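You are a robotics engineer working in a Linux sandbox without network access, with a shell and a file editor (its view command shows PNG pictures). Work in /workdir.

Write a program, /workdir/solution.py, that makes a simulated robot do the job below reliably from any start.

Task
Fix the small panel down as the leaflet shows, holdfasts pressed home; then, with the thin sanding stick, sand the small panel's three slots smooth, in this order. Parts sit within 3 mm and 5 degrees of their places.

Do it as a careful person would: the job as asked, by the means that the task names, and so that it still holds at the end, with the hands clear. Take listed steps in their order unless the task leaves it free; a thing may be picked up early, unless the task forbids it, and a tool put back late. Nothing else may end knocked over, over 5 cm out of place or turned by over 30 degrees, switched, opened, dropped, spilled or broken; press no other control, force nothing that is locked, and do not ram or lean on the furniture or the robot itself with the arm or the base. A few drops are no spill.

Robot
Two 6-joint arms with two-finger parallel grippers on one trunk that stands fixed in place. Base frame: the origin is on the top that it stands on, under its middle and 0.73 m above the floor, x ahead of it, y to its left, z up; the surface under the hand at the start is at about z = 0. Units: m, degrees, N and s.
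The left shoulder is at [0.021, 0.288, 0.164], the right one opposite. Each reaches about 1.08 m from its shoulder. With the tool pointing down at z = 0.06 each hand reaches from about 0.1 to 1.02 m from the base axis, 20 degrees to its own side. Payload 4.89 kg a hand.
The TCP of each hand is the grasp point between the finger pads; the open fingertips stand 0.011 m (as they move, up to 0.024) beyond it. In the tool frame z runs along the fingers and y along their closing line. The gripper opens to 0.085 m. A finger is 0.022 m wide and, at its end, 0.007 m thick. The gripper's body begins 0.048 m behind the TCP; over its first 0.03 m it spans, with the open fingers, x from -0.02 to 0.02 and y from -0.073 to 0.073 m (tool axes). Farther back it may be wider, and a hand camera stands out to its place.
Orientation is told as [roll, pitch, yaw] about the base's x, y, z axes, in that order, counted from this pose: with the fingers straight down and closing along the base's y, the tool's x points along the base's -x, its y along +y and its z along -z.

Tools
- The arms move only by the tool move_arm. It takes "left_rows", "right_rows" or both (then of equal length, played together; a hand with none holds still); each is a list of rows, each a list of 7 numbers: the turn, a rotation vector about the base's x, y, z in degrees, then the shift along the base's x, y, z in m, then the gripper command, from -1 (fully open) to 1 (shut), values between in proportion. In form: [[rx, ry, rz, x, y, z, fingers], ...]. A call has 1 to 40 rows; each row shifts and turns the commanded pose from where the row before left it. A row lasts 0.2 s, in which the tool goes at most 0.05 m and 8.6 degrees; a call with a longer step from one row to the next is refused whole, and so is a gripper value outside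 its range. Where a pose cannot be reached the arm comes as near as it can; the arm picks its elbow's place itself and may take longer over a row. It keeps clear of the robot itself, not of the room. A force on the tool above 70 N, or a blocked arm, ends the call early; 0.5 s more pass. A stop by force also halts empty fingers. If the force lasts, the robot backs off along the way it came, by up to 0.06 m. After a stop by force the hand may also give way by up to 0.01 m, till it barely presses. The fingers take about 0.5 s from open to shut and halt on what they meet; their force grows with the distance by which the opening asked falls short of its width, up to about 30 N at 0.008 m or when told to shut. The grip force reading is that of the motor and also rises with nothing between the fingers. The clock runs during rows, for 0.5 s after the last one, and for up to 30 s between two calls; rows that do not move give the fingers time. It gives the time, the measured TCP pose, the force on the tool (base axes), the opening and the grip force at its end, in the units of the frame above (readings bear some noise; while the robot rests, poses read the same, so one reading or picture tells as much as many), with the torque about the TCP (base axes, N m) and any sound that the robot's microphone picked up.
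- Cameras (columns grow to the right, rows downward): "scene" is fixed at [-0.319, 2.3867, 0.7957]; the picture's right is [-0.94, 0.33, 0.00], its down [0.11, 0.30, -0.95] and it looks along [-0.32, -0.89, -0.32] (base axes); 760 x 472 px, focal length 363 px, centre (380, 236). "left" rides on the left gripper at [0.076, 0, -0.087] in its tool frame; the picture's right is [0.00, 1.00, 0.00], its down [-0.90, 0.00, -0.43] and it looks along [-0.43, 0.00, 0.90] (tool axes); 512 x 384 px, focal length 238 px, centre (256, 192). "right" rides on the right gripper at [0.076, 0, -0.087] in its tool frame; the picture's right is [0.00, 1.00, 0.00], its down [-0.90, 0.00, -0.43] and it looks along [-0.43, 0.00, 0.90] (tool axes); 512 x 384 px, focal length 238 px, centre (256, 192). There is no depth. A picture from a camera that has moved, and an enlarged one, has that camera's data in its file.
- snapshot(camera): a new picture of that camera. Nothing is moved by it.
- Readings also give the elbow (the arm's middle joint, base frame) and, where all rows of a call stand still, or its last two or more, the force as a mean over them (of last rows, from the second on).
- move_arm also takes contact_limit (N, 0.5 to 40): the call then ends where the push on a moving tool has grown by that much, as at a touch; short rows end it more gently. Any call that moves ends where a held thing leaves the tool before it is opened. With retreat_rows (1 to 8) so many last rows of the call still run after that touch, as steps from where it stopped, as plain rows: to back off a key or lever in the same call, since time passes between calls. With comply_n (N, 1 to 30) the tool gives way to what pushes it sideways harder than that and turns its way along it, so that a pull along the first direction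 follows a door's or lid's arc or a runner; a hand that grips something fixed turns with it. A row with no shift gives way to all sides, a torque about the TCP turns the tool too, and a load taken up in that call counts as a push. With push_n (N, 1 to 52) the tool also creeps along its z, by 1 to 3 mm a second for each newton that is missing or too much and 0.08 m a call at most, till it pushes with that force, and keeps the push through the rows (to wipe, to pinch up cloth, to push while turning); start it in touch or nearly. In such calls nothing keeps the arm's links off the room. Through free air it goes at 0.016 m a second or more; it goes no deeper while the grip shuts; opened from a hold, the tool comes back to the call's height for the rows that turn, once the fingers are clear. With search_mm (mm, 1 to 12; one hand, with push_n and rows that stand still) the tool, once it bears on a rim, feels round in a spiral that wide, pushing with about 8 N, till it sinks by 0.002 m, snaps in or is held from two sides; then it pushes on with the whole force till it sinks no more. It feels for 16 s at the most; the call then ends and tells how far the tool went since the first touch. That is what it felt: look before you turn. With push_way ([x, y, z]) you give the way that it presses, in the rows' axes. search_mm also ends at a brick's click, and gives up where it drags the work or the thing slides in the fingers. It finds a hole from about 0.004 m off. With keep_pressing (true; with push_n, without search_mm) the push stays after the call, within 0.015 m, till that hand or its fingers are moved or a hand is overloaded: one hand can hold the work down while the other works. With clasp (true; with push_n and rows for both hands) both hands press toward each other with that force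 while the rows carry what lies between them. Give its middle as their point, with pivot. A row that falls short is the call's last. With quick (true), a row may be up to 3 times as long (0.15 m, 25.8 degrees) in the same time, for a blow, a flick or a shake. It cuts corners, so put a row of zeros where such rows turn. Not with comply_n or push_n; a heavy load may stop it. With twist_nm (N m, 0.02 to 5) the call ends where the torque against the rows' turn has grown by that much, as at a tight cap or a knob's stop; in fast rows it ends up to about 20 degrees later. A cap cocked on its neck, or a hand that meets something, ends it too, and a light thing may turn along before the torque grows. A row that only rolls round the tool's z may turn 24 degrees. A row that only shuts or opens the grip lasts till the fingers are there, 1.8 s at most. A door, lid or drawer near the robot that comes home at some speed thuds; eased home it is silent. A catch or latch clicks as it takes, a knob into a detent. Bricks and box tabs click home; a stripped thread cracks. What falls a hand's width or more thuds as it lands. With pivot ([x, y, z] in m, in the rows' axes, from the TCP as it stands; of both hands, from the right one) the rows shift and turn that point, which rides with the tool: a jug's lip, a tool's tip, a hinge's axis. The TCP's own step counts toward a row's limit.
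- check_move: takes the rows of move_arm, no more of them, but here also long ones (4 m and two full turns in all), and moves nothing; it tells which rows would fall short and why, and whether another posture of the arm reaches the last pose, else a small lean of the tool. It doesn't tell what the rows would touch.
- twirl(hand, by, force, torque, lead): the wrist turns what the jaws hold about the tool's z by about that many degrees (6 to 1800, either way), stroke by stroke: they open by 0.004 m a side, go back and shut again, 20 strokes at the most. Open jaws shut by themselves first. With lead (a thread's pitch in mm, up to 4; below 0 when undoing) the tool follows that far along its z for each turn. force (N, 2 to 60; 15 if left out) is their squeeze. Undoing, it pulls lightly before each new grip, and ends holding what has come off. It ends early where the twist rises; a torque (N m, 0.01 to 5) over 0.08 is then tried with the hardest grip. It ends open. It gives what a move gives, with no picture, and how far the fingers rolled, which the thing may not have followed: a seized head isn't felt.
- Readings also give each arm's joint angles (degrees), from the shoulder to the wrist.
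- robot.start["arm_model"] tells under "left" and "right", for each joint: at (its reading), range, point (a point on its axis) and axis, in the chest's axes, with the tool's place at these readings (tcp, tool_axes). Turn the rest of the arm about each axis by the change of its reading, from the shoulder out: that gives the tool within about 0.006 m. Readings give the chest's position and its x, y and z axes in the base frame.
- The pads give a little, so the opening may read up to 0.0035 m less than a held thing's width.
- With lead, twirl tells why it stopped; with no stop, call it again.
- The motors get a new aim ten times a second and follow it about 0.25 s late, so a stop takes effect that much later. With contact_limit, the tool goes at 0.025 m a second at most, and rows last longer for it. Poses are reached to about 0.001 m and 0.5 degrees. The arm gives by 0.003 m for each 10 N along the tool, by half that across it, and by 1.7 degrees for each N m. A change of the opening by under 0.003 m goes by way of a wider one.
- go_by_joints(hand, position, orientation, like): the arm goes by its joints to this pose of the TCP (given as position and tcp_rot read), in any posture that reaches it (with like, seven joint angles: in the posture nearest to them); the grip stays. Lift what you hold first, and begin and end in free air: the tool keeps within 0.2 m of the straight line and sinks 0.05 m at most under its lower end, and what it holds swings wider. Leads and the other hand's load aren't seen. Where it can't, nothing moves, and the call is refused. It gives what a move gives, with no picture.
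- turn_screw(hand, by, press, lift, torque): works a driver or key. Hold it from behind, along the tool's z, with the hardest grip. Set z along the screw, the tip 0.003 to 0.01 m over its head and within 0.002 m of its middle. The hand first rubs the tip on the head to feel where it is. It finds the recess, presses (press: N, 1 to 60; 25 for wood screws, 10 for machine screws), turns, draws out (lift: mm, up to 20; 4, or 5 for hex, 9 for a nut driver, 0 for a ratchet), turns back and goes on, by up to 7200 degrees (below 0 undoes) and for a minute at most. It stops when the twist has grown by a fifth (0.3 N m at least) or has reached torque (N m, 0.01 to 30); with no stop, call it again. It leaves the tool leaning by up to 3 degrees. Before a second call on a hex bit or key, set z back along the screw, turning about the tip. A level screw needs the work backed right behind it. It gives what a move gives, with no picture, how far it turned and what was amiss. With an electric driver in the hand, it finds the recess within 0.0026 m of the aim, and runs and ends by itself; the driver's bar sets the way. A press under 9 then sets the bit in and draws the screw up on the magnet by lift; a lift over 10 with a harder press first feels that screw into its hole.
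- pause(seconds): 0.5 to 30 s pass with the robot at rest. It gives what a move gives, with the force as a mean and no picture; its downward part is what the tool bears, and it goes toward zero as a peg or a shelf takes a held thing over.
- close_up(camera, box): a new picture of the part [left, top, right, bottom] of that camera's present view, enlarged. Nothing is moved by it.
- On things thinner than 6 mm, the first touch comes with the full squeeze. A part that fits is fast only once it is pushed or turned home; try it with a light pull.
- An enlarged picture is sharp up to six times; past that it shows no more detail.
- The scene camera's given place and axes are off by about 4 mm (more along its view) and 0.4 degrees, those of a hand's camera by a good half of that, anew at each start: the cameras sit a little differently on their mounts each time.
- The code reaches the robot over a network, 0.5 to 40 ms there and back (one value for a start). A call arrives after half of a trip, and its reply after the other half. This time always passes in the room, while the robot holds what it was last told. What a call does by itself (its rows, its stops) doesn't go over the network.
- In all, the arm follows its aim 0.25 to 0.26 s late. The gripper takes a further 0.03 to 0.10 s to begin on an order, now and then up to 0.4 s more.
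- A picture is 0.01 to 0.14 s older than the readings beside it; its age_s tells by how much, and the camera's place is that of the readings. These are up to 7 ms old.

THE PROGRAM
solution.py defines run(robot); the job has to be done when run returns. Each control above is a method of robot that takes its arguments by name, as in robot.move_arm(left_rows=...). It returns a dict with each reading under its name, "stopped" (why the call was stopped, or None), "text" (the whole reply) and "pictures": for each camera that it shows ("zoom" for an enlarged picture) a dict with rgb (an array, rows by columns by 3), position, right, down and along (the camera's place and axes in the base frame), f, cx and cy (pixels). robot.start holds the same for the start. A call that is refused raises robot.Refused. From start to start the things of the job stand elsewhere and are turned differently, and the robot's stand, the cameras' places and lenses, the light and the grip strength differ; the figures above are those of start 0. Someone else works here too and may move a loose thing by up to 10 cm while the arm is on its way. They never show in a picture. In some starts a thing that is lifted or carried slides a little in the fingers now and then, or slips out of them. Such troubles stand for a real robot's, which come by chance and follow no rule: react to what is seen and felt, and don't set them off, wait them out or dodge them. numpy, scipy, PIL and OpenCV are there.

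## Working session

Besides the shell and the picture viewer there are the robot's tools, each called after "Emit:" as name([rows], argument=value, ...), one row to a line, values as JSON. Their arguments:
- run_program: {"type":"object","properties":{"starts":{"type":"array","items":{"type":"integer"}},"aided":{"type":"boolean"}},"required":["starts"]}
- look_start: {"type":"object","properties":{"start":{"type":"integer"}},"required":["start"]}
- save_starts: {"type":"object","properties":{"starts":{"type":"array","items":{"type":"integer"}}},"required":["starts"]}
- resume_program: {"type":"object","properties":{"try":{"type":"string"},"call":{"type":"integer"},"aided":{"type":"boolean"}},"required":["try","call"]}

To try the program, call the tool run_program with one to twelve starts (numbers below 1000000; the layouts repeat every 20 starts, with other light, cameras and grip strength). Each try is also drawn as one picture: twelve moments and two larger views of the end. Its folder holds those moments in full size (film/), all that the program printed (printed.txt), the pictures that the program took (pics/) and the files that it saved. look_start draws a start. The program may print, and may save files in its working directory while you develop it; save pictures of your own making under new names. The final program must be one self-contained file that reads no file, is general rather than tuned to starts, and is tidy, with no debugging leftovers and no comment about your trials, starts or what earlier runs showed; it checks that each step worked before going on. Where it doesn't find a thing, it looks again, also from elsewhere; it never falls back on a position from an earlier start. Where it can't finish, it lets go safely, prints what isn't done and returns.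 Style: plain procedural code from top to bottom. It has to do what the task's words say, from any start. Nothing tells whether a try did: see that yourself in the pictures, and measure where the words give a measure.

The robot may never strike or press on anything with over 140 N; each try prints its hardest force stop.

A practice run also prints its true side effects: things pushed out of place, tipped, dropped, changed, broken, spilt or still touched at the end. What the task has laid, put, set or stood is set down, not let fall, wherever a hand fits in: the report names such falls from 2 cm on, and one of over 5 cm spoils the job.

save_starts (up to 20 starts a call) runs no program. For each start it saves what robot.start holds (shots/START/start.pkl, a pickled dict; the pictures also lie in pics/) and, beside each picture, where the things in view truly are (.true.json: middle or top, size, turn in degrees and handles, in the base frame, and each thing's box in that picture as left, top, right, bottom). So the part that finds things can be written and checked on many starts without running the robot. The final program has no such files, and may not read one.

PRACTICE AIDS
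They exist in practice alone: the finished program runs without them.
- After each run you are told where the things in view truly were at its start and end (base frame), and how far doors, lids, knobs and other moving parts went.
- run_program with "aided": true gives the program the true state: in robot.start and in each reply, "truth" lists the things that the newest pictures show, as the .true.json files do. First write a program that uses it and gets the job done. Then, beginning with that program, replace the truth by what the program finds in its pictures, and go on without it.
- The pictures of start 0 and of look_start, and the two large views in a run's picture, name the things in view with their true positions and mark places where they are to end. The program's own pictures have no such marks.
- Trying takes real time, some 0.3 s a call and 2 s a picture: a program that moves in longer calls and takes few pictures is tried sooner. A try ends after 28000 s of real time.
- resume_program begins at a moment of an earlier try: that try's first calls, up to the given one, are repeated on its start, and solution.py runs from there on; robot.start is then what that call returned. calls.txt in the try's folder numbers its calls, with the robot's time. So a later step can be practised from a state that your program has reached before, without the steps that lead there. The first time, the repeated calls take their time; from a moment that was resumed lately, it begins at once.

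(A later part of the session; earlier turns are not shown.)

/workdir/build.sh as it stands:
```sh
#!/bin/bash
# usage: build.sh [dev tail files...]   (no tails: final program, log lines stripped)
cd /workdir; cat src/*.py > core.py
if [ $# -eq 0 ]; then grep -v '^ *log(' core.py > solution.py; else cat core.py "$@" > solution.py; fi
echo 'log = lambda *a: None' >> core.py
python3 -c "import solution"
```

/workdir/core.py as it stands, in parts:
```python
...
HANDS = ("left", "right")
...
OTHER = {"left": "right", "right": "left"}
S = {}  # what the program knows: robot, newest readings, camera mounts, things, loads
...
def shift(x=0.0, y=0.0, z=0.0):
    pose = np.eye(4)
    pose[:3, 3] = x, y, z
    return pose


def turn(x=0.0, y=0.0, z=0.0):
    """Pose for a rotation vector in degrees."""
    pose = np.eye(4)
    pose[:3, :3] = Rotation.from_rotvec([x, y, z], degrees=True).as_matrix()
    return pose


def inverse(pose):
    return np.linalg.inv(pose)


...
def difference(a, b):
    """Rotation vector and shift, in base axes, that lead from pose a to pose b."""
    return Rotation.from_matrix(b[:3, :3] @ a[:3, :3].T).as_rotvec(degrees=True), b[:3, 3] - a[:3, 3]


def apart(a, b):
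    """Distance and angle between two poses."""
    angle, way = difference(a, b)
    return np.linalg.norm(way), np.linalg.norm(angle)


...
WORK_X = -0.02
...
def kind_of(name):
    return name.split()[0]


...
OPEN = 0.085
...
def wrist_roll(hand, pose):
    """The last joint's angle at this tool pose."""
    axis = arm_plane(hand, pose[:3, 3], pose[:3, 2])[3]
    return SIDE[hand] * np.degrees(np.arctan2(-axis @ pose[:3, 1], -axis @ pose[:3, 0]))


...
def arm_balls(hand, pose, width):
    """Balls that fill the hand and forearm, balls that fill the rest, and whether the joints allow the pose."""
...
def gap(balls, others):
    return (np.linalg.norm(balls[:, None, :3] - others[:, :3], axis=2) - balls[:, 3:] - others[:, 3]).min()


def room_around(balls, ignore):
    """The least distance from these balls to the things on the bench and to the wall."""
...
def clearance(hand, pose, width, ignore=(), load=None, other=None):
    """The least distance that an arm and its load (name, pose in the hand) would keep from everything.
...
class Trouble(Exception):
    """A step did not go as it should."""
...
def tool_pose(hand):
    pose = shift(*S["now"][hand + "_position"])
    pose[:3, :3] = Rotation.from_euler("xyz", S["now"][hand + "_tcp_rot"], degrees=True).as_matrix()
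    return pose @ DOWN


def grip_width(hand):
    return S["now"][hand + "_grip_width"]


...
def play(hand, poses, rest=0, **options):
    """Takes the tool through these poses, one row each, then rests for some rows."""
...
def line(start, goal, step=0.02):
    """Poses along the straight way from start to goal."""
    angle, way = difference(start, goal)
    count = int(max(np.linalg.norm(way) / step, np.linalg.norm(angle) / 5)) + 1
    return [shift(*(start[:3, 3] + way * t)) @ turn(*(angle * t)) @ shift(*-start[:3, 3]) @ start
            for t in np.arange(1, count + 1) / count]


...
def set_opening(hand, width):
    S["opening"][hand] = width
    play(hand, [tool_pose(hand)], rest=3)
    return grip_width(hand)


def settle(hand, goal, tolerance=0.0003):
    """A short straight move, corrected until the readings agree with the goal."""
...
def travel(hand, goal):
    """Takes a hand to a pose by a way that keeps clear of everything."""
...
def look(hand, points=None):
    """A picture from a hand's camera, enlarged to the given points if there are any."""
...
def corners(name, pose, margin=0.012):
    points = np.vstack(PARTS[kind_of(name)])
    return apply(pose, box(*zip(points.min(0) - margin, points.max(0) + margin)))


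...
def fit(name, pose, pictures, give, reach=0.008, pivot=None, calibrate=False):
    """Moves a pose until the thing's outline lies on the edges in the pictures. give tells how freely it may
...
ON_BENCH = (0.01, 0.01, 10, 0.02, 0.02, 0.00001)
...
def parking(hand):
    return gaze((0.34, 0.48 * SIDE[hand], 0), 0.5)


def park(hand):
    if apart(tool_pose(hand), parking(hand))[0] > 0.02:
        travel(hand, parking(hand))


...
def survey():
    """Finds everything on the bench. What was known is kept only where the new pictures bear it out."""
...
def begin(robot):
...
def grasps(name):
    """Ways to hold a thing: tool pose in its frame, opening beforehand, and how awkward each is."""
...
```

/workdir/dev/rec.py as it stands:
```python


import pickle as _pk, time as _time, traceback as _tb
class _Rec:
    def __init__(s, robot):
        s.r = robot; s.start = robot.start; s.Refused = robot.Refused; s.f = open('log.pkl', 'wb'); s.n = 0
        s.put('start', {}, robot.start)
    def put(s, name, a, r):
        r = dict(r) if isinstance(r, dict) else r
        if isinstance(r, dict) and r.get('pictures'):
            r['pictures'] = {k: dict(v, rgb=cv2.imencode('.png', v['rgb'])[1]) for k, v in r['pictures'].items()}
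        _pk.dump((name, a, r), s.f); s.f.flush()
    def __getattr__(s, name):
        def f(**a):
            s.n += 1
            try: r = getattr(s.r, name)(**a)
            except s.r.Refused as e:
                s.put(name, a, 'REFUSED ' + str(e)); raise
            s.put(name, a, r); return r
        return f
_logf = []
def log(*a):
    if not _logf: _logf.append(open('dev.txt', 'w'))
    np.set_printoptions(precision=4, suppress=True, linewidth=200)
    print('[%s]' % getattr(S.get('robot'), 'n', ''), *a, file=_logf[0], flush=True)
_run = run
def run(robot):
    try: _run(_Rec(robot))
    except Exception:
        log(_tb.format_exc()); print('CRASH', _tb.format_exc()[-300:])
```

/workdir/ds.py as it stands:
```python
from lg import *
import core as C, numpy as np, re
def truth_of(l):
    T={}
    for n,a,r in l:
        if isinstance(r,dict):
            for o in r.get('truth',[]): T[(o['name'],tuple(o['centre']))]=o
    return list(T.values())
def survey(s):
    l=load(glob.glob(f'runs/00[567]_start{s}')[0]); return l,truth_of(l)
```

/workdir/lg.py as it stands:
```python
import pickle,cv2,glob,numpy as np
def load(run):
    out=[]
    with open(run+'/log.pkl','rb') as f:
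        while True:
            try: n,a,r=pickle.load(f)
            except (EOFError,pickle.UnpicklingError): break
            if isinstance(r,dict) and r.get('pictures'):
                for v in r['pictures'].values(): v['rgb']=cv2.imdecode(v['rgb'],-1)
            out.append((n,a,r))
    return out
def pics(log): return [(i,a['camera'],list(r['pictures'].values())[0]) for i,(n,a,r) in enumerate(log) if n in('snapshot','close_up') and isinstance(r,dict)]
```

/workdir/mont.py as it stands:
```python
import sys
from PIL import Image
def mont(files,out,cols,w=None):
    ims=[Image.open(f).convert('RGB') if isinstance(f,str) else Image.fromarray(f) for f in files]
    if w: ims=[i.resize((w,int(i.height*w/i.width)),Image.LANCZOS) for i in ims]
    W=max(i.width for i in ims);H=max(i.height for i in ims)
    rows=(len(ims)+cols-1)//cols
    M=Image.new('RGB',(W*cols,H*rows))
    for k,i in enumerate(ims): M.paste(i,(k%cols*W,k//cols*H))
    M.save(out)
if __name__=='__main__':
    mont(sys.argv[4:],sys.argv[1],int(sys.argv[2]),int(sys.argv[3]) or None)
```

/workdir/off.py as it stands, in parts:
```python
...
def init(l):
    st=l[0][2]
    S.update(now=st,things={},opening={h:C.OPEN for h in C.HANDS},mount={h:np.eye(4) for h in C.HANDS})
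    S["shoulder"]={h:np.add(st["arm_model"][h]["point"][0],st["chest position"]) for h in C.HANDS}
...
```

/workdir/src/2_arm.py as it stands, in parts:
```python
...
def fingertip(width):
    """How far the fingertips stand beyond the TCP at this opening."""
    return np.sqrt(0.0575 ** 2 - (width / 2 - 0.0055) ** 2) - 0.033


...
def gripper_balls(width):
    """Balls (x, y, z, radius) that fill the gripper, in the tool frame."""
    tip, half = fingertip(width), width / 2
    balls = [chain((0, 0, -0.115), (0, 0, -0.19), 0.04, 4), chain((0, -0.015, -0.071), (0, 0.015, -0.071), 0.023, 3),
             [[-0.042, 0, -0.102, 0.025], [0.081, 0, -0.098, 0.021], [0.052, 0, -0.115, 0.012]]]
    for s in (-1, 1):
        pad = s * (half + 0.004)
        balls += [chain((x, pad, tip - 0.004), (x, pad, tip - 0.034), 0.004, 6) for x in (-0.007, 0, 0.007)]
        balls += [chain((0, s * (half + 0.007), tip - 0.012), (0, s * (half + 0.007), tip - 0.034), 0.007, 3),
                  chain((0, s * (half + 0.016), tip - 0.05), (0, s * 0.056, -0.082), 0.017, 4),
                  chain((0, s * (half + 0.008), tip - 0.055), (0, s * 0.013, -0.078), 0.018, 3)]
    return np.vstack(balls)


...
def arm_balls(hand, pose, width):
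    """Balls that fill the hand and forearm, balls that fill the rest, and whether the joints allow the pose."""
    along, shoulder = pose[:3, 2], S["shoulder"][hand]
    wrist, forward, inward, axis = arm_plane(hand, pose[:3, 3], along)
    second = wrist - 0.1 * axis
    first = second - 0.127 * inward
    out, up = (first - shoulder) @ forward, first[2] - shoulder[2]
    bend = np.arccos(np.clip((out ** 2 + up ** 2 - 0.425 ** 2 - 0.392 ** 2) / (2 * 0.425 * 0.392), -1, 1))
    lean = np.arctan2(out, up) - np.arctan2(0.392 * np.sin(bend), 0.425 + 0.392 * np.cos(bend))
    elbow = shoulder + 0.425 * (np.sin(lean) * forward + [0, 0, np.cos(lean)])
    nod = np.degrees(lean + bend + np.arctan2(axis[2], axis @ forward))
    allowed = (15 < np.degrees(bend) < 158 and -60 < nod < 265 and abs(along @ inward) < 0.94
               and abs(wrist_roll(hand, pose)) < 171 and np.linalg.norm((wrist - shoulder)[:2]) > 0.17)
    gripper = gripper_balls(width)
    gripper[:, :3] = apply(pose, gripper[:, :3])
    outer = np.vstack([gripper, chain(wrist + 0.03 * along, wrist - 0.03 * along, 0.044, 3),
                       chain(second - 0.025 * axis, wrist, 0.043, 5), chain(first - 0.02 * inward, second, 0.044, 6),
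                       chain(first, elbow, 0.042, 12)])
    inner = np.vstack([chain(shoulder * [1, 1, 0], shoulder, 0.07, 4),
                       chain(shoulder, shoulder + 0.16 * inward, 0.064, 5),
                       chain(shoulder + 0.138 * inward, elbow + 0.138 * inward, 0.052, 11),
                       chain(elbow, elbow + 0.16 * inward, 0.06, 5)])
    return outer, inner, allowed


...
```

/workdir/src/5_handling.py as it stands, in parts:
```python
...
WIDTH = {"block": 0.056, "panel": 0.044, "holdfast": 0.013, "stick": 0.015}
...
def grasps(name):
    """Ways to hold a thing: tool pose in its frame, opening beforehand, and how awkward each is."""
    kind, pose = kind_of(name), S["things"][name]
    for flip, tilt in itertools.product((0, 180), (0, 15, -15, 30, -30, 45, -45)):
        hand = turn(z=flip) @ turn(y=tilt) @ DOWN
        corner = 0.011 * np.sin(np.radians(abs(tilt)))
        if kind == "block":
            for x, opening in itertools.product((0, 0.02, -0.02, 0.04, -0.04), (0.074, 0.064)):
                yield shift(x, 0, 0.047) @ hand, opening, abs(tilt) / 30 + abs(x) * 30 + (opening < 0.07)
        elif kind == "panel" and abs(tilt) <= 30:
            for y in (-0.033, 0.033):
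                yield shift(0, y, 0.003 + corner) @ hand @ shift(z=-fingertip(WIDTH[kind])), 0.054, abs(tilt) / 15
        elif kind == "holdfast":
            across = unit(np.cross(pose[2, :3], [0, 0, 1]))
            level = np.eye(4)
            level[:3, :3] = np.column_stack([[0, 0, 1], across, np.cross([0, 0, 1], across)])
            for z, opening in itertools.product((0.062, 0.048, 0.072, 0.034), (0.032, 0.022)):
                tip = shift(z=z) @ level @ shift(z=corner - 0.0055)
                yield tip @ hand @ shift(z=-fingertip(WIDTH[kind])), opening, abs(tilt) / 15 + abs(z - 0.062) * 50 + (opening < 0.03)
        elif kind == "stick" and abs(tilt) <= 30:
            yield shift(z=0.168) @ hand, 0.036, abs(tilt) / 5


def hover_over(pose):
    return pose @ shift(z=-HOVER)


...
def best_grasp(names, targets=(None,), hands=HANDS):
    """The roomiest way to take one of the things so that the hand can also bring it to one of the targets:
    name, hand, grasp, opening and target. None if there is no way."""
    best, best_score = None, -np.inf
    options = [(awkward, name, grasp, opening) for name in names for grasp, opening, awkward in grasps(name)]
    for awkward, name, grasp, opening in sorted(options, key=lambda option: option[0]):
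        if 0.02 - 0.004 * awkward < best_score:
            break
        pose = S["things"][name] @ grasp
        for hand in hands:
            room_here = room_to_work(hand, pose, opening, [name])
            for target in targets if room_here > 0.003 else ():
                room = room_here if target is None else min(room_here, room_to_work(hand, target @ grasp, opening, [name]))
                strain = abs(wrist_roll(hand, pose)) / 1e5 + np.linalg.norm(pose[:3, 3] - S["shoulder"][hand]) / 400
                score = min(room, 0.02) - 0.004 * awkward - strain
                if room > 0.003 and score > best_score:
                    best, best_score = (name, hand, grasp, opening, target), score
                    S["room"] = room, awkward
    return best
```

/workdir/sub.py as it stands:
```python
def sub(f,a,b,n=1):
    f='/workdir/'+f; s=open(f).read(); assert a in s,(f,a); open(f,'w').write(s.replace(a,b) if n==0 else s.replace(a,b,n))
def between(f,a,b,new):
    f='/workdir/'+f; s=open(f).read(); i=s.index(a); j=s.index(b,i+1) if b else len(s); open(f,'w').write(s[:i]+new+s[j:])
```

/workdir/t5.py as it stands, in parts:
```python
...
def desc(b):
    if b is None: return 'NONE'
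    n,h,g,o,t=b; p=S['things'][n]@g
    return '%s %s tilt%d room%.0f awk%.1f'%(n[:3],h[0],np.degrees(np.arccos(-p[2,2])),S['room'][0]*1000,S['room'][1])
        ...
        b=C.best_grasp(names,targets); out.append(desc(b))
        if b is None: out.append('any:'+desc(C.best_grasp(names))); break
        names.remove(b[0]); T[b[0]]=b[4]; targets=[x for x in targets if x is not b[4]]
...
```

View /workdir/v/a.png

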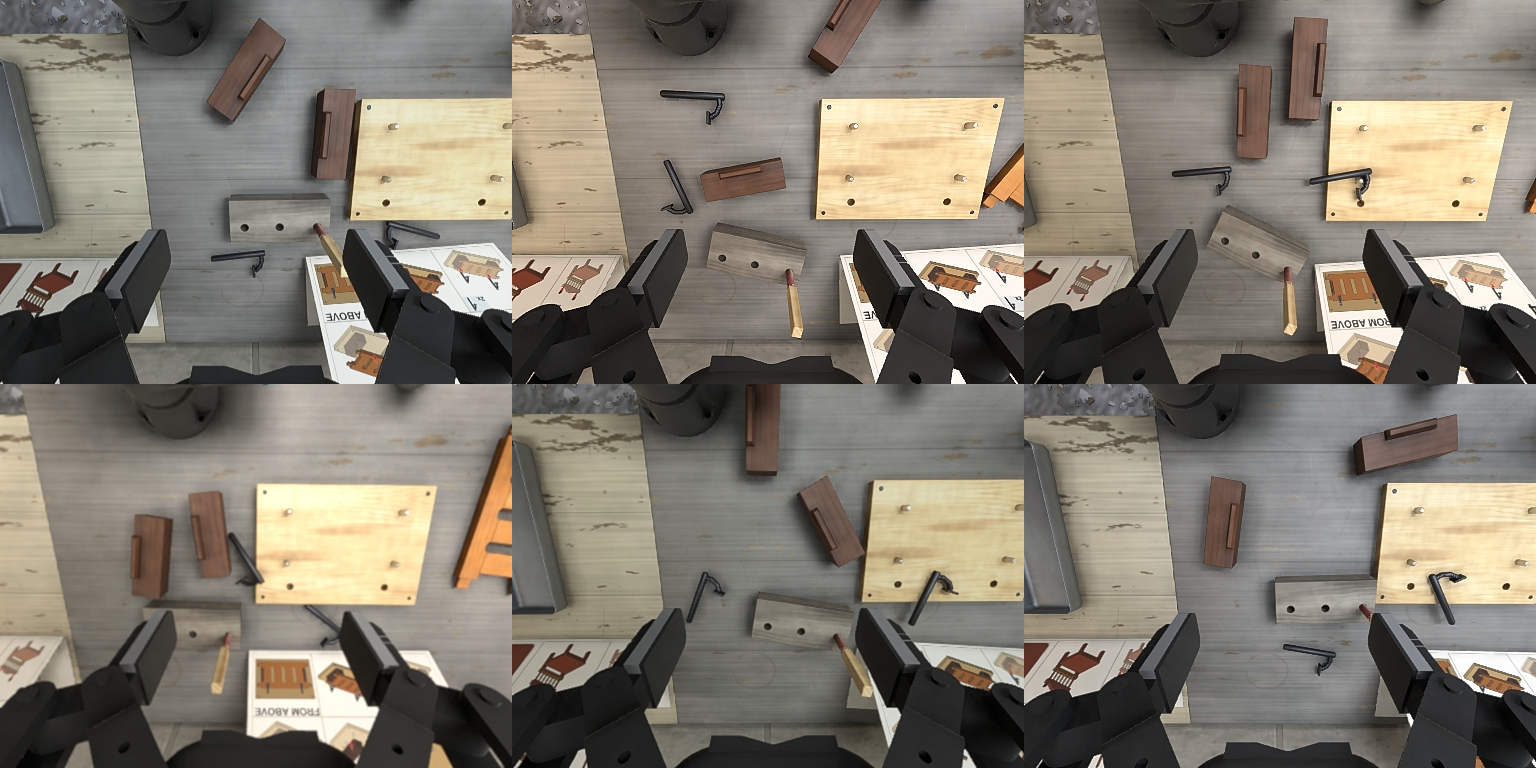

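```bash
cd /workdir && cat > t6.py <<'EOF'
from off import *
import sys
l=load('runs/005_start0'); init(l); S['load']={h:None for h in C.HANDS}
print(l[0][2]['arm_model']['right']['range'])
def why(hand,pose,width,ignore):
    outer,inner,allowed=C.arm_balls(hand,pose,width)
    other=np.vstack(C.arm_balls(C.OTHER[hand],C.parking(C.OTHER[hand]),C.OPEN)[:2])
    f,b=outer[outer[:,3]<0.01],outer[outer[:,3]>0.01]
    return allowed,round(C.wrist_roll(hand,pose)),(np.array([C.room_around(f,ignore),C.room_around(b,ignore),(b[:,2]-b[:,3]).min(),C.gap(b[:-6],inner),C.gap(b,C.MAST),C.gap(np.vstack([b,inner]),other)])*1000).round()
for s,n in ((5,'block'),(12,'holdfast'),(2,'holdfast'),(2,'holdfast 2')):
    S['things'],S['mount']=pickle.load(open(f'v/things{s}.pkl','rb')); T=S['things']
    print(s,n,T[n][:3,3],T[n][:3,2], T['stand'][:3,3],T['leaflet'][:3,3])
    seen=set()
    for g,o,a in C.grasps(n):
        p=T[n]@g; key=tuple(p[:3,:3].round(2).ravel())
        if key in seen: continue
        seen.add(key)
        print('  ',p[:3,2].round(2),p[:3,0].round(1),*[why(h,p,o,[n]) for h in C.HANDS])
EOF
OMP_NUM_THREADS=1 python3 t6.py | sed 's/np.True_/T/g;s/np.False_/F/g;s/array//g;s/\. */ /g'
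```

```text
[[-170 0, 170 0], [-95 0, 112 0], [0 0, 0 0], [2 0, 164 0], [-66 0, 273 0], [-170 0, 170 0], [-175 0, 175 0]]
5 block [ 0 1722 -0 288   0 ] [0 0 1 ] [ 0 4457 -0 2197 -0 ] [0 629  0 0579 0 ]
   [-0 -0 -1 ] [-0 8  0 6 -0 ] (T, 34, ([ 95 ,  74 ,  65 , 112 , 123 , -68 ])) (F, 35, ([ 95 ,  74 ,  65 , -33 , 194 , 417 ]))
   [-0 21  0 15 -0 97] [-0 8  0 6  0 3] (T, 30, ([ 94 ,  82 ,  64 , 112 , 140 , -60 ])) (F, 20, ([ 94 ,  82 ,  64 , -56 , 220 , 382 ]))
   [ 0 21 -0 15 -0 97] [-0 8  0 6 -0 3] (T, 36, ([ 92 ,  63 ,  64 , 112 ,  73 , -88 ])) (F, 57, ([ 92 ,  63 ,  64 , -15 , 175 , 426 ]))
   [-0 4   0 3  -0 87] [-0 7  0 5  0 5] (T, 26, ([ 94 ,  49 ,  60 , 112 , 155 , -65 ])) (T, 13, ([ 94 ,  87 ,  60 , -48 , 250 , 314 ]))
   [ 0 4  -0 3  -0 87] [-0 7  0 5 -0 5] (T, 36, ([ 89 ,  52 ,  60 , 112 ,  28 , -71 ])) (F, 80, ([ 89 ,  52 ,  60 , -27 , 127 , 391 ]))
   [-0 57  0 42 -0 71] [-0 6  0 4  0 7] (T, 20, ([ 93 ,  41 ,  55 , 112 , 165 , -37 ])) (T, 8, ([ 93 ,  91 ,  55 , -26 , 274 , 323 ]))
   [ 0 57 -0 42 -0 71] [-0 6  0 4 -0 7] (T, 34, ([ 87 ,  42 ,  38 , 112 ,  -3 , -66 ])) (F, 101, ([ 87 ,  42 ,  38 , -13 ,  83 , 368 ]))
   [-0 -0 -1 ] [ 0 8 -0 6  0 ] (T, -146, ([ 95 ,  75 ,  65 , 112 , 123 , -68 ])) (F, -145, ([ 95 ,  75 ,  65 , -12 , 199 , 417 ]))
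   [ 0 21 -0 15 -0 97] [ 0 8 -0 6  0 3] (T, -144, ([ 92 ,  63 ,  64 , 112 ,  73 , -88 ])) (F, -123, ([ 92 ,  63 ,  64 , -15 , 185 , 426 ]))
   [-0 21  0 15 -0 97] [ 0 8 -0 6 -0 3] (T, -150, ([ 94 ,  82 ,  64 , 112 , 140 , -65 ])) (F, -160, ([ 94 ,  82 ,  64 , -28 , 225 , 382 ]))
   [ 0 4  -0 3  -0 87] [ 0 7 -0 5  0 5] (T, -144, ([ 89 ,  52 ,  60 , 112 ,  28 , -71 ])) (F, -100, ([ 89 ,  52 ,  60 , -27 , 127 , 391 ]))
   [-0 4   0 3  -0 87] [ 0 7 -0 5 -0 5] (T, -154, ([ 94 ,  49 ,  60 , 112 , 155 , -39 ])) (T, -167, ([ 94 ,  87 ,  60 , -19 , 268 , 314 ]))
   [ 0 57 -0 42 -0 71] [ 0 6 -0 4  0 7] (T, -146, ([ 87 ,  42 ,  55 , 112 ,  -3 , -58 ])) (F, -79, ([ 87 ,  42 ,  55 , -13 ,  83 , 368 ]))
   [-0 57  0 42 -0 71] [ 0 6 -0 4 -0 7] (T, -160, ([ 93 ,  41 ,  38 , 112 , 165 , -11 ])) (F, -172, ([ 93 ,  91 ,  38 ,  -0 , 274 , 323 ]))
12 holdfast [ 0 2025 -0 4811  0 0064] [0 0638 0 9977 0 0206] [ 0 5373 -0 2958 -0 ] [0 6318 0 1059 0 ]
   [ 0 0 02 -1 ] [-0 1 -1 -0 ] (T, 158, ([107 ,  78 ,  36 , 112 , 116 , -28 ])) (F, -155, ([107 ,  78 ,  36 , -49 ,   1 , 139 ]))
   [-0 02 -0 24 -0 97] [-0 1 -1 0 2] (T, 156, ([109 ,  71 ,  38 , 112 , 130 , -23 ])) (F, -119, ([109 ,  71 ,  38 , -26 , 220 , 319 ]))
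   [ 0 02  0 28 -0 96] [-0 1 -1 -0 3] (F, 160, ([104 ,  84 ,  37 , 117 , 104 ,   5 ])) (F, -171, ([104 ,  84 ,  37 , -59 , -47 , 179 ]))
   [-0 03 -0 48 -0 88] [-0 1 -0 9  0 5] (T, 156, ([110 ,  65 ,  35 , 112 , 142 , -22 ])) (F, -88, ([110 ,  65 ,  35 , -31 , 211 , 394 ]))
   [ 0 03  0 52 -0 86] [-0 1 -0 9 -0 5] (F, 163, ([100 ,  84 ,  34 , 157 ,  95 ,  14 ])) (F, -176, ([100 ,  84 ,  34 , -44 ,  58 , 248 ]))
   [-0 04 -0 69 -0 72] [-0 -0 7  0 7] (T, 158, ([112 ,  45 ,  30 , 112 , 143 , -25 ])) (F, -64, ([112 ,  60 ,  30 ,   2 , 198 , 395 ]))
   [ 0 05  0 72 -0 69] [-0 -0 7 -0 7] (F, 167, ([ 94 ,  72 ,  15 , 193 ,  86 ,  20 ])) (F, -177, ([ 94 ,  72 ,  15 , -15 , 214 , 398 ]))
   [ 0 0 02 -1 ] [0 1 1 0 ] (T, -22, ([107 ,  78 ,  36 , 112 , 116 , -28 ])) (F, 25, ([107 ,  78 ,  36 , -53 ,   1 , 139 ]))
   [ 0 02  0 28 -0 96] [0 1 1 0 3] (F, -20, ([104 ,  84 ,  37 , 117 , 104 ,   5 ])) (F, 9, ([104 ,  84 ,  37 , -60 , -47 , 179 ]))
   [-0 02 -0 24 -0 97] [ 0 1  1 -0 2] (T, -24, ([109 ,  71 ,  38 , 112 , 130 , -23 ])) (F, 61, ([109 ,  71 ,  38 , -26 , 220 , 319 ]))
   [ 0 03  0 52 -0 86] [0 1 0 9 0 5] (F, -17, ([100 ,  84 ,  34 , 157 ,  95 ,  14 ])) (F, 4, ([100 ,  84 ,  34 , -69 ,  58 , 248 ]))
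   [-0 03 -0 48 -0 88] [ 0 1  0 9 -0 5] (T, -24, ([110 ,  65 ,  35 , 112 , 142 , -22 ])) (F, 92, ([110 ,  65 ,  35 , -31 , 211 , 394 ]))
   [ 0 05  0 72 -0 69] [0 0 7 0 7] (F, -13, ([ 94 ,  72 ,  28 , 193 ,  86 ,  20 ])) (T, 3, ([ 94 ,  72 ,  28 , -48 , 214 , 398 ]))
   [-0 04 -0 69 -0 72] [ 0 0 7 -0 7] (T, -22, ([112 ,  45 ,  21 , 112 , 143 , -25 ])) (F, 116, ([112 ,  60 ,  21 ,   2 , 198 , 395 ]))
2 holdfast [ 0 5648 -0 2226  0 009 ] [ 0 496  -0 8682 -0 0127] [ 0 4873 -0 2223 -0 ] [0 5784 0 1913 0 ]
   [-0 01  0 01 -1 ] [-0 5  0 9  0 ] (T, -17, ([  9 , -10 ,  37 , 112 , 294 , 215 ])) (T, 61, ([  9 , -10 ,  37 , 112 , 397 , 398 ]))
   [-0 13  0 24 -0 96] [-0 5  0 8  0 3] (F, -15, ([  9 ,  -8 ,  38 , 132 , 296 , 191 ])) (T, 54, ([  9 ,  -8 ,  38 , 112 , 418 , 416 ]))
   [ 0 12 -0 21 -0 97] [-0 5  0 8 -0 2] (T, -17, ([  7 , -17 ,  38 , 112 , 292 , 236 ])) (T, 67, ([  7 , -12 ,  38 , 112 , 381 , 375 ]))
   [-0 25  0 44 -0 86] [-0 4  0 7  0 5] (F, -12, ([ 10 ,  -7 ,  35 , 172 , 289 , 185 ])) (T, 46, ([ 10 ,   2 ,  35 , 112 , 447 , 417 ]))
   [ 0 24 -0 42 -0 87] [-0 4  0 8 -0 5] (T, -17, ([  6 , -31 ,  36 , 112 , 296 , 256 ])) (T, 72, ([  6 , -20 ,  36 , 112 , 368 , 354 ]))
   [-0 36  0 62 -0 7 ] [-0 3  0 6  0 7] (F, -10, ([ 10 , -47 ,  29 , 208 , 284 , 178 ])) (T, 36, ([ 10 ,   0 ,  29 , 112 , 483 , 418 ]))
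   [ 0 35 -0 61 -0 72] [-0 4  0 6 -0 7] (T, -15, ([  5 , -16 ,  21 , 112 , 307 , 265 ])) (T, 77, ([  5 , -26 ,  21 , 112 , 333 , 336 ]))
   [-0 01  0 01 -1 ] [ 0 5 -0 9 -0 ] (T, 163, ([  9 , -10 ,  37 , 112 , 294 , 215 ])) (T, -119, ([  9 , -10 ,  37 , 112 , 397 , 398 ]))
   [ 0 12 -0 21 -0 97] [ 0 5 -0 8  0 2] (T, 163, ([  7 , -17 ,  38 , 112 , 292 , 236 ])) (T, -113, ([  7 , -12 ,  38 , 112 , 381 , 375 ]))
   [-0 13  0 24 -0 96] [ 0 5 -0 8 -0 3] (F, 165, ([  9 ,  -8 ,  38 , 132 , 296 , 191 ])) (T, -126, ([  9 ,  -8 ,  38 , 112 , 418 , 416 ]))
   [ 0 24 -0 42 -0 87] [ 0 4 -0 8  0 5] (T, 163, ([  6 , -31 ,  36 , 112 , 296 , 256 ])) (T, -108, ([  6 , -20 ,  36 , 112 , 368 , 354 ]))
   [-0 25  0 44 -0 86] [ 0 4 -0 7 -0 5] (F, 168, ([ 10 ,  -7 ,  35 , 172 , 289 , 185 ])) (T, -134, ([ 10 ,   2 ,  35 , 112 , 447 , 417 ]))
   [ 0 35 -0 61 -0 72] [ 0 4 -0 6  0 7] (T, 165, ([  5 , -16 ,  30 , 112 , 307 , 265 ])) (T, -103, ([  5 , -26 ,  30 , 112 , 333 , 336 ]))
   [-0 36  0 62 -0 7 ] [ 0 3 -0 6 -0 7] (F, 170, ([ 10 , -47 ,  17 , 208 , 284 , 178 ])) (T, -144, ([ 10 ,   0 ,  17 , 112 , 483 , 418 ]))
2 holdfast 2 [ 0 5045 -0 4246  0 0071] [-0 7546  0 6561  0 0106] [ 0 4873 -0 2223 -0 ] [0 5784 0 1913 0 ]
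   [-0 01  0 01 -1 ] [ 0 8 -0 7 -0 ] (T, -166, ([ 22 ,   6 ,  36 , 112 , 224 ,  71 ])) (T, -154, ([ 22 ,   6 ,  36 , 104 , 360 , 393 ]))
   [ 0 19 -0 16 -0 97] [ 0 7 -0 6  0 2] (T, -165, ([ 16 , -13 ,  37 , 112 , 211 ,  92 ])) (T, -149, ([ 16 ,  -1 ,  37 ,  87 , 345 , 382 ]))
   [-0 2   0 18 -0 96] [ 0 7 -0 6 -0 3] (F, -167, ([ 24 ,   9 ,  37 , 139 , 235 ,  93 ])) (T, -158, ([ 24 ,  21 ,  37 , 112 , 380 , 417 ]))
   [ 0 37 -0 32 -0 87] [ 0 7 -0 6  0 5] (T, -166, ([ 16 , -18 ,  35 , 112 , 202 ,  72 ])) (T, -145, ([ 16 ,   2 ,  35 ,  75 , 294 , 384 ]))
   [-0 38  0 33 -0 86] [ 0 6 -0 6 -0 5] (F, -169, ([ 25 ,   4 ,  35 , 177 , 240 ,  91 ])) (T, -163, ([ 25 ,  26 ,  35 , 112 , 417 , 424 ]))
   [ 0 53 -0 46 -0 71] [ 0 5 -0 5  0 7] (T, -167, ([ 16 ,   4 ,  29 , 112 , 194 ,  58 ])) (T, -143, ([ 16 ,   9 ,  29 ,  64 , 257 , 394 ]))
   [-0 54  0 47 -0 7 ] [ 0 5 -0 5 -0 7] (F, -172, ([ 27 , -16 ,  17 , 212 , 244 , 133 ])) (T, -168, ([ 27 ,   5 ,  17 , 112 , 464 , 425 ]))
   [-0 01  0 01 -1 ] [-0 8  0 7  0 ] (T, 14, ([ 22 ,   6 ,  36 , 112 , 224 ,  71 ])) (T, 26, ([ 22 ,   6 ,  36 , 104 , 360 , 393 ]))
   [-0 2   0 18 -0 96] [-0 7  0 6  0 3] (F, 13, ([ 24 ,   9 ,  37 , 139 , 235 ,  93 ])) (T, 22, ([ 24 ,  21 ,  37 , 112 , 380 , 417 ]))
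   [ 0 19 -0 16 -0 97] [-0 7  0 6 -0 2] (T, 15, ([ 16 , -13 ,  37 , 112 , 211 ,  92 ])) (T, 31, ([ 16 ,  -1 ,  37 ,  87 , 345 , 382 ]))
   [-0 38  0 33 -0 86] [-0 6  0 6  0 5] (F, 11, ([ 25 ,   4 ,  35 , 177 , 240 ,  91 ])) (T, 17, ([ 25 ,  32 ,  35 , 112 , 417 , 424 ]))
   [ 0 37 -0 32 -0 87] [-0 7  0 6 -0 5] (T, 14, ([ 16 , -18 ,  35 , 112 , 202 ,  72 ])) (T, 35, ([ 16 ,   2 ,  35 ,  75 , 294 , 384 ]))
   [-0 54  0 47 -0 7 ] [-0 5  0 5  0 7] (F, 8, ([ 27 , -16 ,  29 , 212 , 244 , 133 ])) (T, 12, ([ 27 ,   5 ,  29 , 112 , 464 , 425 ]))
   [ 0 53 -0 46 -0 71] [-0 5  0 5 -0 7] (T, 13, ([ 16 ,   4 ,  20 , 112 , 194 ,  58 ])) (T, 37, ([ 16 ,   9 ,  20 ,  64 , 257 , 394 ]))
```

```bash
cd /workdir && python3 - <<'EOF'
from sub import *
sub('src/2_arm.py','(0, s * 0.056, -0.082), 0.017, 4)','(0, s * (0.046 + half / 4), -0.078), 0.017, 4)')
sub('src/2_arm.py','abs(wrist_roll(hand, pose)) < 171','abs(wrist_roll(hand, pose)) < 173')
sub('src/2_arm.py','15 < np.degrees(bend) < 158','15 < np.degrees(bend) < 161')
sub('src/5_handling.py','(0, 15, -15, 30, -30, 45, -45)','(0, 15, -15, 30, -30, 45, -45, 58, -58)')
sub('src/5_handling.py','''            for z, opening in itertools.product((0.062, 0.048, 0.072, 0.034), (0.032, 0.022)):
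                tip = shift(z=z) @ level @ shift(z=corner - 0.0055)
                yield tip @ hand @ shift(z=-fingertip(WIDTH[kind])), opening, abs(tilt) / 15 + abs(z - 0.062) * 50 + (opening < 0.03)''',
'''            for z, opening, lean in itertools.product((0.062, 0.048, 0.072, 0.034, 0.02), (0.032, 0.022), (0, 10, -10)):
                tip = shift(z=z) @ level @ turn(x=lean) @ shift(z=corner - 0.0055 + abs(lean) / 5000)
                awkward = abs(tilt) / 15 + abs(z - 0.062) * 50 + (opening < 0.03) + abs(lean) / 4
                yield tip @ hand @ shift(z=-fingertip(WIDTH[kind])), opening, awkward''')
sub('t5.py',"out.append('any:'+desc(C.best_grasp(names))); break","b=C.best_grasp(names); out.append('any:'+desc(b)); break")
EOF
./build.sh; OMP_NUM_THREADS=1 python3 t5.py | sed 's/| pan[^|]*//;s/| sti [^ ]* [^ ]* [^ ]* [^ ]*//'
```

```text
0 blo r tilt0 room21 awk0.0 | blo r tilt0 room47 awk0.0 | hol r tilt0 room37 awk0.0 | hol r tilt10 room19 awk3.2  3s
1 blo r tilt0 room15 awk0.0 | blo r tilt0 room39 awk0.0 | hol l tilt0 room28 awk0.0 | hol l tilt1 room22 awk0.5  7s
2 blo r tilt0 room21 awk0.0 | blo r tilt29 room34 awk1.6 | hol r tilt0 room19 awk0.7 | hol r tilt32 room13 awk5.0  7s
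3 blo r tilt0 room21 awk0.0 | blo r tilt29 room18 awk2.2 | hol r tilt0 room36 awk0.0 | hol l tilt5 room20 awk0.0  2s
4 blo r tilt0 room19 awk1.2 | blo r tilt15 room20 awk0.5 | hol r tilt1 room36 awk0.0 | hol r tilt15 room20 awk3.1  6s
5 blo r tilt0 room22 awk0.0 | blo r tilt45 room17 awk2.7 | hol r tilt1 room21 awk2.1 | hol r tilt0 room12 awk0.7  11s
6 blo r tilt14 room42 awk0.5 | blo r tilt15 room21 awk0.5 | hol r tilt0 room18 awk0.0 | hol r tilt14 room19 awk1.0  3s
7 blo l tilt0 room32 awk0.0 | blo r tilt14 room44 awk0.5 | hol r tilt0 room30 awk0.0 | hol r tilt0 room9 awk0.0  5s
8 blo l tilt0 room21 awk0.0 | blo r tilt30 room18 awk2.2 | hol r tilt11 room9 awk1.0 | hol r tilt43 room21 awk5.1  11s
9 blo r tilt0 room28 awk0.0 | blo r tilt0 room22 awk0.0 | hol r tilt0 room19 awk0.0 | hol r tilt0 room5 awk0.0  3s
10 blo r tilt0 room21 awk0.0 | blo r tilt15 room39 awk0.5 | hol r tilt0 room38 awk0.0 | hol l tilt0 room19 awk0.0  1s
11 blo r tilt0 room29 awk0.0 | blo r tilt0 room32 awk0.0 | hol r tilt12 room17 awk1.5 | hol l tilt13 room18 awk1.7  5s
12 blo r tilt0 room44 awk0.0 | hol r tilt0 room37 awk0.0 | hol r tilt56 room15 awk3.9  3s
13 blo r tilt0 room15 awk0.0 | blo r tilt0 room20 awk0.0 | hol r tilt0 room37 awk0.0 | hol r tilt0 room26 awk0.0  3s
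14 blo r tilt15 room14 awk0.5 | blo r tilt0 room40 awk0.0 | hol r tilt0 room18 awk0.7 | hol r tilt1 room4 awk1.5  14s
15 blo r tilt0 room40 awk0.0 | blo r tilt44 room23 awk2.7 | hol r tilt0 room37 awk0.0 | hol l tilt0 room34 awk2.1  3s
16 blo r tilt0 room18 awk0.0 | blo r tilt0 room15 awk0.0 | hol r tilt0 room36 awk0.0 | hol l tilt0 room21 awk0.0  4s
17 blo r tilt0 room35 awk0.0 | blo r tilt15 room25 awk0.5 | hol l tilt0 room21 awk0.0 | hol l tilt0 room37 awk0.0  1s
18 blo r tilt0 room21 awk0.0 | blo r tilt14 room44 awk0.5 | hol r tilt0 room37 awk0.0 | hol r tilt44 room11 awk3.5  4s
19 blo r tilt0 room21 awk0.0 | blo r tilt57 room23 awk1.9 | hol r tilt0 room37 awk0.0 | hol l tilt0 room12 awk0.0  3s
```

```bash
cd /workdir && python3 - <<'EOF'
from sub import *
sub('src/5_handling.py','''                    S["room"] = room, awkward
''','''    log("grasp", best and (best[0], best[1], (S["things"][best[0]] @ best[2])[:3, 2], best[2][:3, 3], best[3]), best_score)
''')
open('src/5_handling.py','a').write('''

LEAST = {"block": 0.5, "panel": 0.45, "holdfast": 0.55, "stick": 0.5}
FREEDOM = {"block": ON_BENCH, "panel": ON_BENCH, "holdfast": (1.5, 1.5, 10, 0.02, 0.02, 0.002),
           "stick": (1, 1, 15, 0.01, 0.01, 0.0005)}
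IN_HAND = (0.5, 6, 0.5, 0.008, 0.0005, 0.005)


def check_place(name, pictures):
    """Measures a thing anew near where it was seen before."""
    pose, share = fit(name, S["things"][name], pictures, FREEDOM[kind_of(name)])
    log("check", name, round(share, 2), difference(S["things"][name], pose))
    if share < LEAST[kind_of(name)]:
        raise Trouble(f"the {kind_of(name)} is not where it was")
    S["things"][name] = pose
    return pose


def picture_of(hand, name):
    return look(hand, corners(name, S["things"][name], 0.02))


def load_pose(hand):
    return tool_pose(hand) @ S["load"][hand][1]


def guarded(hand, goal, limit=6.0):
    """Goes straight towards the goal until something is touched. Tells how much of the way is left."""
    play(hand, line(tool_pose(hand), goal, 0.005), rest=2, contact_limit=limit)
    return apart(tool_pose(hand), goal)[0]


def straight(hand, goal):
    stopped = play(hand, line(tool_pose(hand), goal, 0.012), rest=2)["stopped"]
    if stopped:
        raise Trouble(f"the {hand} hand was stopped: {stopped}")


def squeeze(hand, name, pose):
    """Shuts the fingers on a thing that has this pose, and checks that they hold it."""
    width = set_opening(hand, 0.0)
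    if not -0.005 < width - WIDTH[kind_of(name)] < 0.004:
        raise Trouble(f"the fingers did not get hold of the {kind_of(name)}")
    S["load"][hand] = name, inverse(tool_pose(hand)) @ pose
    S["things"].pop(name, None)


def measure_load(hand, views=(), give=IN_HAND):
    """Measures how a thing sits in the fingers, from the hand's own camera and further views of it."""
    name, pose = S["load"][hand][0], load_pose(hand)
    pictures = [look(hand)] + [dict(picture, given=tool_pose(hand) @ inverse(then) @ picture["given"]) for picture, then in views]
    fitted, share = fit(name, pose, pictures, give, pivot=tool_pose(hand))
    log("in hand", name, round(share, 2), difference(pose, fitted))
    if share < 0.35 or grip_width(hand) < WIDTH[kind_of(name)] - 0.005:
        raise Trouble(f"the {kind_of(name)} does not sit in the fingers as it should")
    S["load"][hand] = name, inverse(tool_pose(hand)) @ fitted


def take(name, hand, grasp, opening):
    """Goes over a thing, measures it from close by, grips it and lifts it."""
    park(OTHER[hand])
    S["opening"][hand] = OPEN
    hover = hover_over(S["things"][name] @ grasp)
    pictures = []
    if kind_of(name) in ("holdfast", "stick"):
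        lookout = max((shift(z=0.05) @ hover @ shift(y=side) for side in (-0.06, 0.06)), key=lambda pose: clearance(hand, pose, OPEN))
        travel(hand, lookout)
        pictures.append(picture_of(hand, name))
    travel(hand, hover)
    goal = check_place(name, pictures + [picture_of(hand, name)]) @ grasp
    set_opening(hand, opening)
    settle(hand, hover_over(goal))
    left = guarded(hand, goal)
    if left > 0.005:
        raise Trouble(f"the fingers touched something on their way to the {kind_of(name)}")
    settle(hand, goal @ shift(z=-left - 0.001) if S["now"]["stopped"] else goal)
    squeeze(hand, name, S["things"][name])
    straight(hand, shift(z=0.05) @ tool_pose(hand))
    measure_load(hand)


def release(hand, opening):
    """Opens the fingers and draws the hand back along them."""
    if S["load"][hand]:
        S["things"][S["load"][hand][0]] = load_pose(hand)
    S["load"][hand] = None
    set_opening(hand, opening)
    straight(hand, hover_over(tool_pose(hand)))


def carry(hand, pose):
    travel(hand, pose @ inverse(S["load"][hand][1]))


def line_up(hand, pose):
    stopped = settle(hand, pose @ inverse(S["load"][hand][1]))["stopped"]
    if stopped:
        raise Trouble(f"the {hand} hand was stopped: {stopped}")


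def lower(hand, target, height):
    """Lets the load down onto its seat from some height above. Tells how far above it the load stays."""
    line_up(hand, shift(z=height) @ target)
    guarded(hand, shift(z=-height - 0.004) @ tool_pose(hand), 10.0)
    log("lowered", difference(target, load_pose(hand)), S["now"]["text"])
    return load_pose(hand)[2, 3] - target[2, 3]
''')
EOF
cat > dev/t2.py <<'EOF'

import pickle
def keep(tag):
    pickle.dump({k: v for k, v in S.items() if k not in ('robot', 'now')}, open(tag + '.pkl', 'wb')); log('KEPT', tag)
def run(robot):
    begin(robot); survey(); keep('survey')
    B = S['things']['board']
    targets = [B @ shift(WORK_X, 0.11), B @ shift(WORK_X, -0.11) @ turn(z=180)]
    names = ['block', 'block 2']
    P = B @ shift(WORK_X, 0, 0.05)
    for k in range(3):
        name, hand, grasp, opening, target = best_grasp(names, targets) if k < 2 else best_grasp(['panel'], [P, P @ turn(z=180)])
        take(name, hand, grasp, opening)
        carry(hand, shift(z=0.045) @ target)
        measure_load(hand)
        lower(hand, target, 0.028)
        r = play(hand, [tool_pose(hand)], rest=6, push_n=15, push_way=[0, 0, -1]); log(r['text'], difference(target, load_pose(hand)))
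        release(hand, opening)
        S['things'][name] = target
        set_opening(hand, OPEN)
        check_place(name, [picture_of(hand, name)])
        if k < 2:
            names.remove(name); targets = [t for t in targets if t is not target]
    for h in HANDS: park(h)
    keep('panel')
EOF
./build.sh dev/t2.py dev/rec.py
```

```text
(no output)
```

Emit:
run_program(starts=[0])

```text
start 0: the program ran to its end; ended at 109 s after 58 calls; force stops 0; side effects: sand bearer0 is still touched; picture: runs/008_start0/film.png
truly, at the start (base frame, m): bearer block middle [0.234, -0.114, 0.032], turned -112.0 degrees; bearer block middle [0.297, -0.23, 0.032], turned -91.0 degrees; small panel middle [0.271, 0.441, 0.01], turned -68.0 degrees; holdfast middle [0.539, -0.067, 0.009], turned 161.0 degrees; holdfast middle [0.324, -0.32, 0.009], turned -99.0 degrees; thin sanding stick middle [0.482, -0.165, 0.108], turned -132.0 degrees; leaflet middle [0.576, 0.24, 0.133], turned -95.0 degrees; tool stand middle [0.515, -0.233, 0.025], turned -55.0 degrees; leaflet middle [0.644, -0.725, 0.133], turned -90.0 degrees
truly, at the end (base frame, m): bearer block middle [0.14, -0.145, 0.032], turned -111.0 degrees; bearer block middle [0.297, -0.23, 0.032], turned -91.0 degrees; small panel middle [0.271, 0.441, 0.01], turned -68.0 degrees; holdfast middle [0.539, -0.067, 0.009], turned 161.0 degrees; holdfast middle [0.324, -0.32, 0.009], turned -99.0 degrees; thin sanding stick middle [0.482, -0.165, 0.108], turned -132.0 degrees; tool stand middle [0.515, -0.233, 0.025], turned -55.0 degrees; leaflet middle [0.576, 0.24, 0.133], turned -95.0 degrees
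CRASH py", line 949, in run
    take(name, hand, grasp, opening)
    ~~~~^^^^^^^^^^^^^^^^^^^^^^^^^^^^
  File "solution.py", line 905, in take
    raise Trouble(f"the fingers touched something on their way to the {kind_of(name)}")
<run_path>.Trouble: the fingers touched something on their way to the block
```

```bash
cd /workdir && grep -v guess runs/008_start0/dev.txt | tail -22 | cut -c1-330; cat > sh.py <<'EOF'
import sys
from lg import *
from mont import mont
# usage: sh.py run cols width idx...  (idx: call numbers, or -n for last n pictures)
l=load(sys.argv[1]); P=pics(l); a=sys.argv[4:]
sel=P[int(a[0]):] if a[0][0]=='-' else [p for p in P if str(p[0]) in a]
print([(p[0],p[1]) for p in sel]); mont([p[2]['rgb'] for p in sel],'v/a.png',int(sys.argv[2]),int(sys.argv[3]) or None)
EOF
python3 sh.py runs/008_start0 2 0 -2
```

```text
[48] travel left [0.398  0.48   0.4001] margin 0.03 rows 13 top 0.40009695139143586 ends 0.10185227000999954 0.10185227000999954
[49]     left 15 {} [0.3976 0.48   0.3991] F [-0.1 -0.2 -0.1] w 0.085  
[50] travel right [ 0.2354 -0.113   0.137 ] margin 0.03 rows 14 top 0.38177149301547925 ends 0.1018522700099996 0.09502787814990048
[51]     right 16 {} [ 0.2357 -0.1124  0.138 ] F [-0.1  0.2  0.5] w 0.0851  
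[52] check block 0.91 (array([-0.0007, -0.0007, -0.1832]), array([-0.0003,  0.0013,  0.    ]))
[53]     right 4 {} [ 0.2358 -0.1124  0.138 ] F [ 0.2 -0.1 -0.5] w 0.0739  
[54]     right 3 {} [ 0.2353 -0.1122  0.1368] F [-0.3  0.3  0.2] w 0.0739  
[55]     right 3 {} [ 0.2351 -0.1111  0.1369] F [ 0.2  0.5 -0.5] w 0.0739  
[56]     right 3 {} [ 0.2348 -0.1121  0.1369] F [-1.1 -0.6  0.6] w 0.0739  
[57]     right 3 {} [ 0.2347 -0.112   0.1368] F [ 0.4 -0.4  0.3] w 0.0739  
[58]     right 20 {'contact_limit': 6.0} [ 0.2346 -0.1119  0.0649] F [0.  0.5 0.4] w 0.0739 stopped in row 16 (right hand): the force on the tool changed by as much as was asked; the commanded pose now lies on the row's line, as far along as the tool got 
[58] Traceback (most recent call last):
  File "solution.py", line 989, in run
    try: _run(_Rec(robot))
         ~~~~^^^^^^^^^^^^^
  File "solution.py", line 949, in run
    take(name, hand, grasp, opening)
    ~~~~^^^^^^^^^^^^^^^^^^^^^^^^^^^^
  File "solution.py", line 905, in take
    raise Trouble(f"the fingers touched something on their way to the {kind_of(name)}")
<run_path>.Trouble: the fingers touched something on their way to the block

[(47, 'left'), (52, 'right')]
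```

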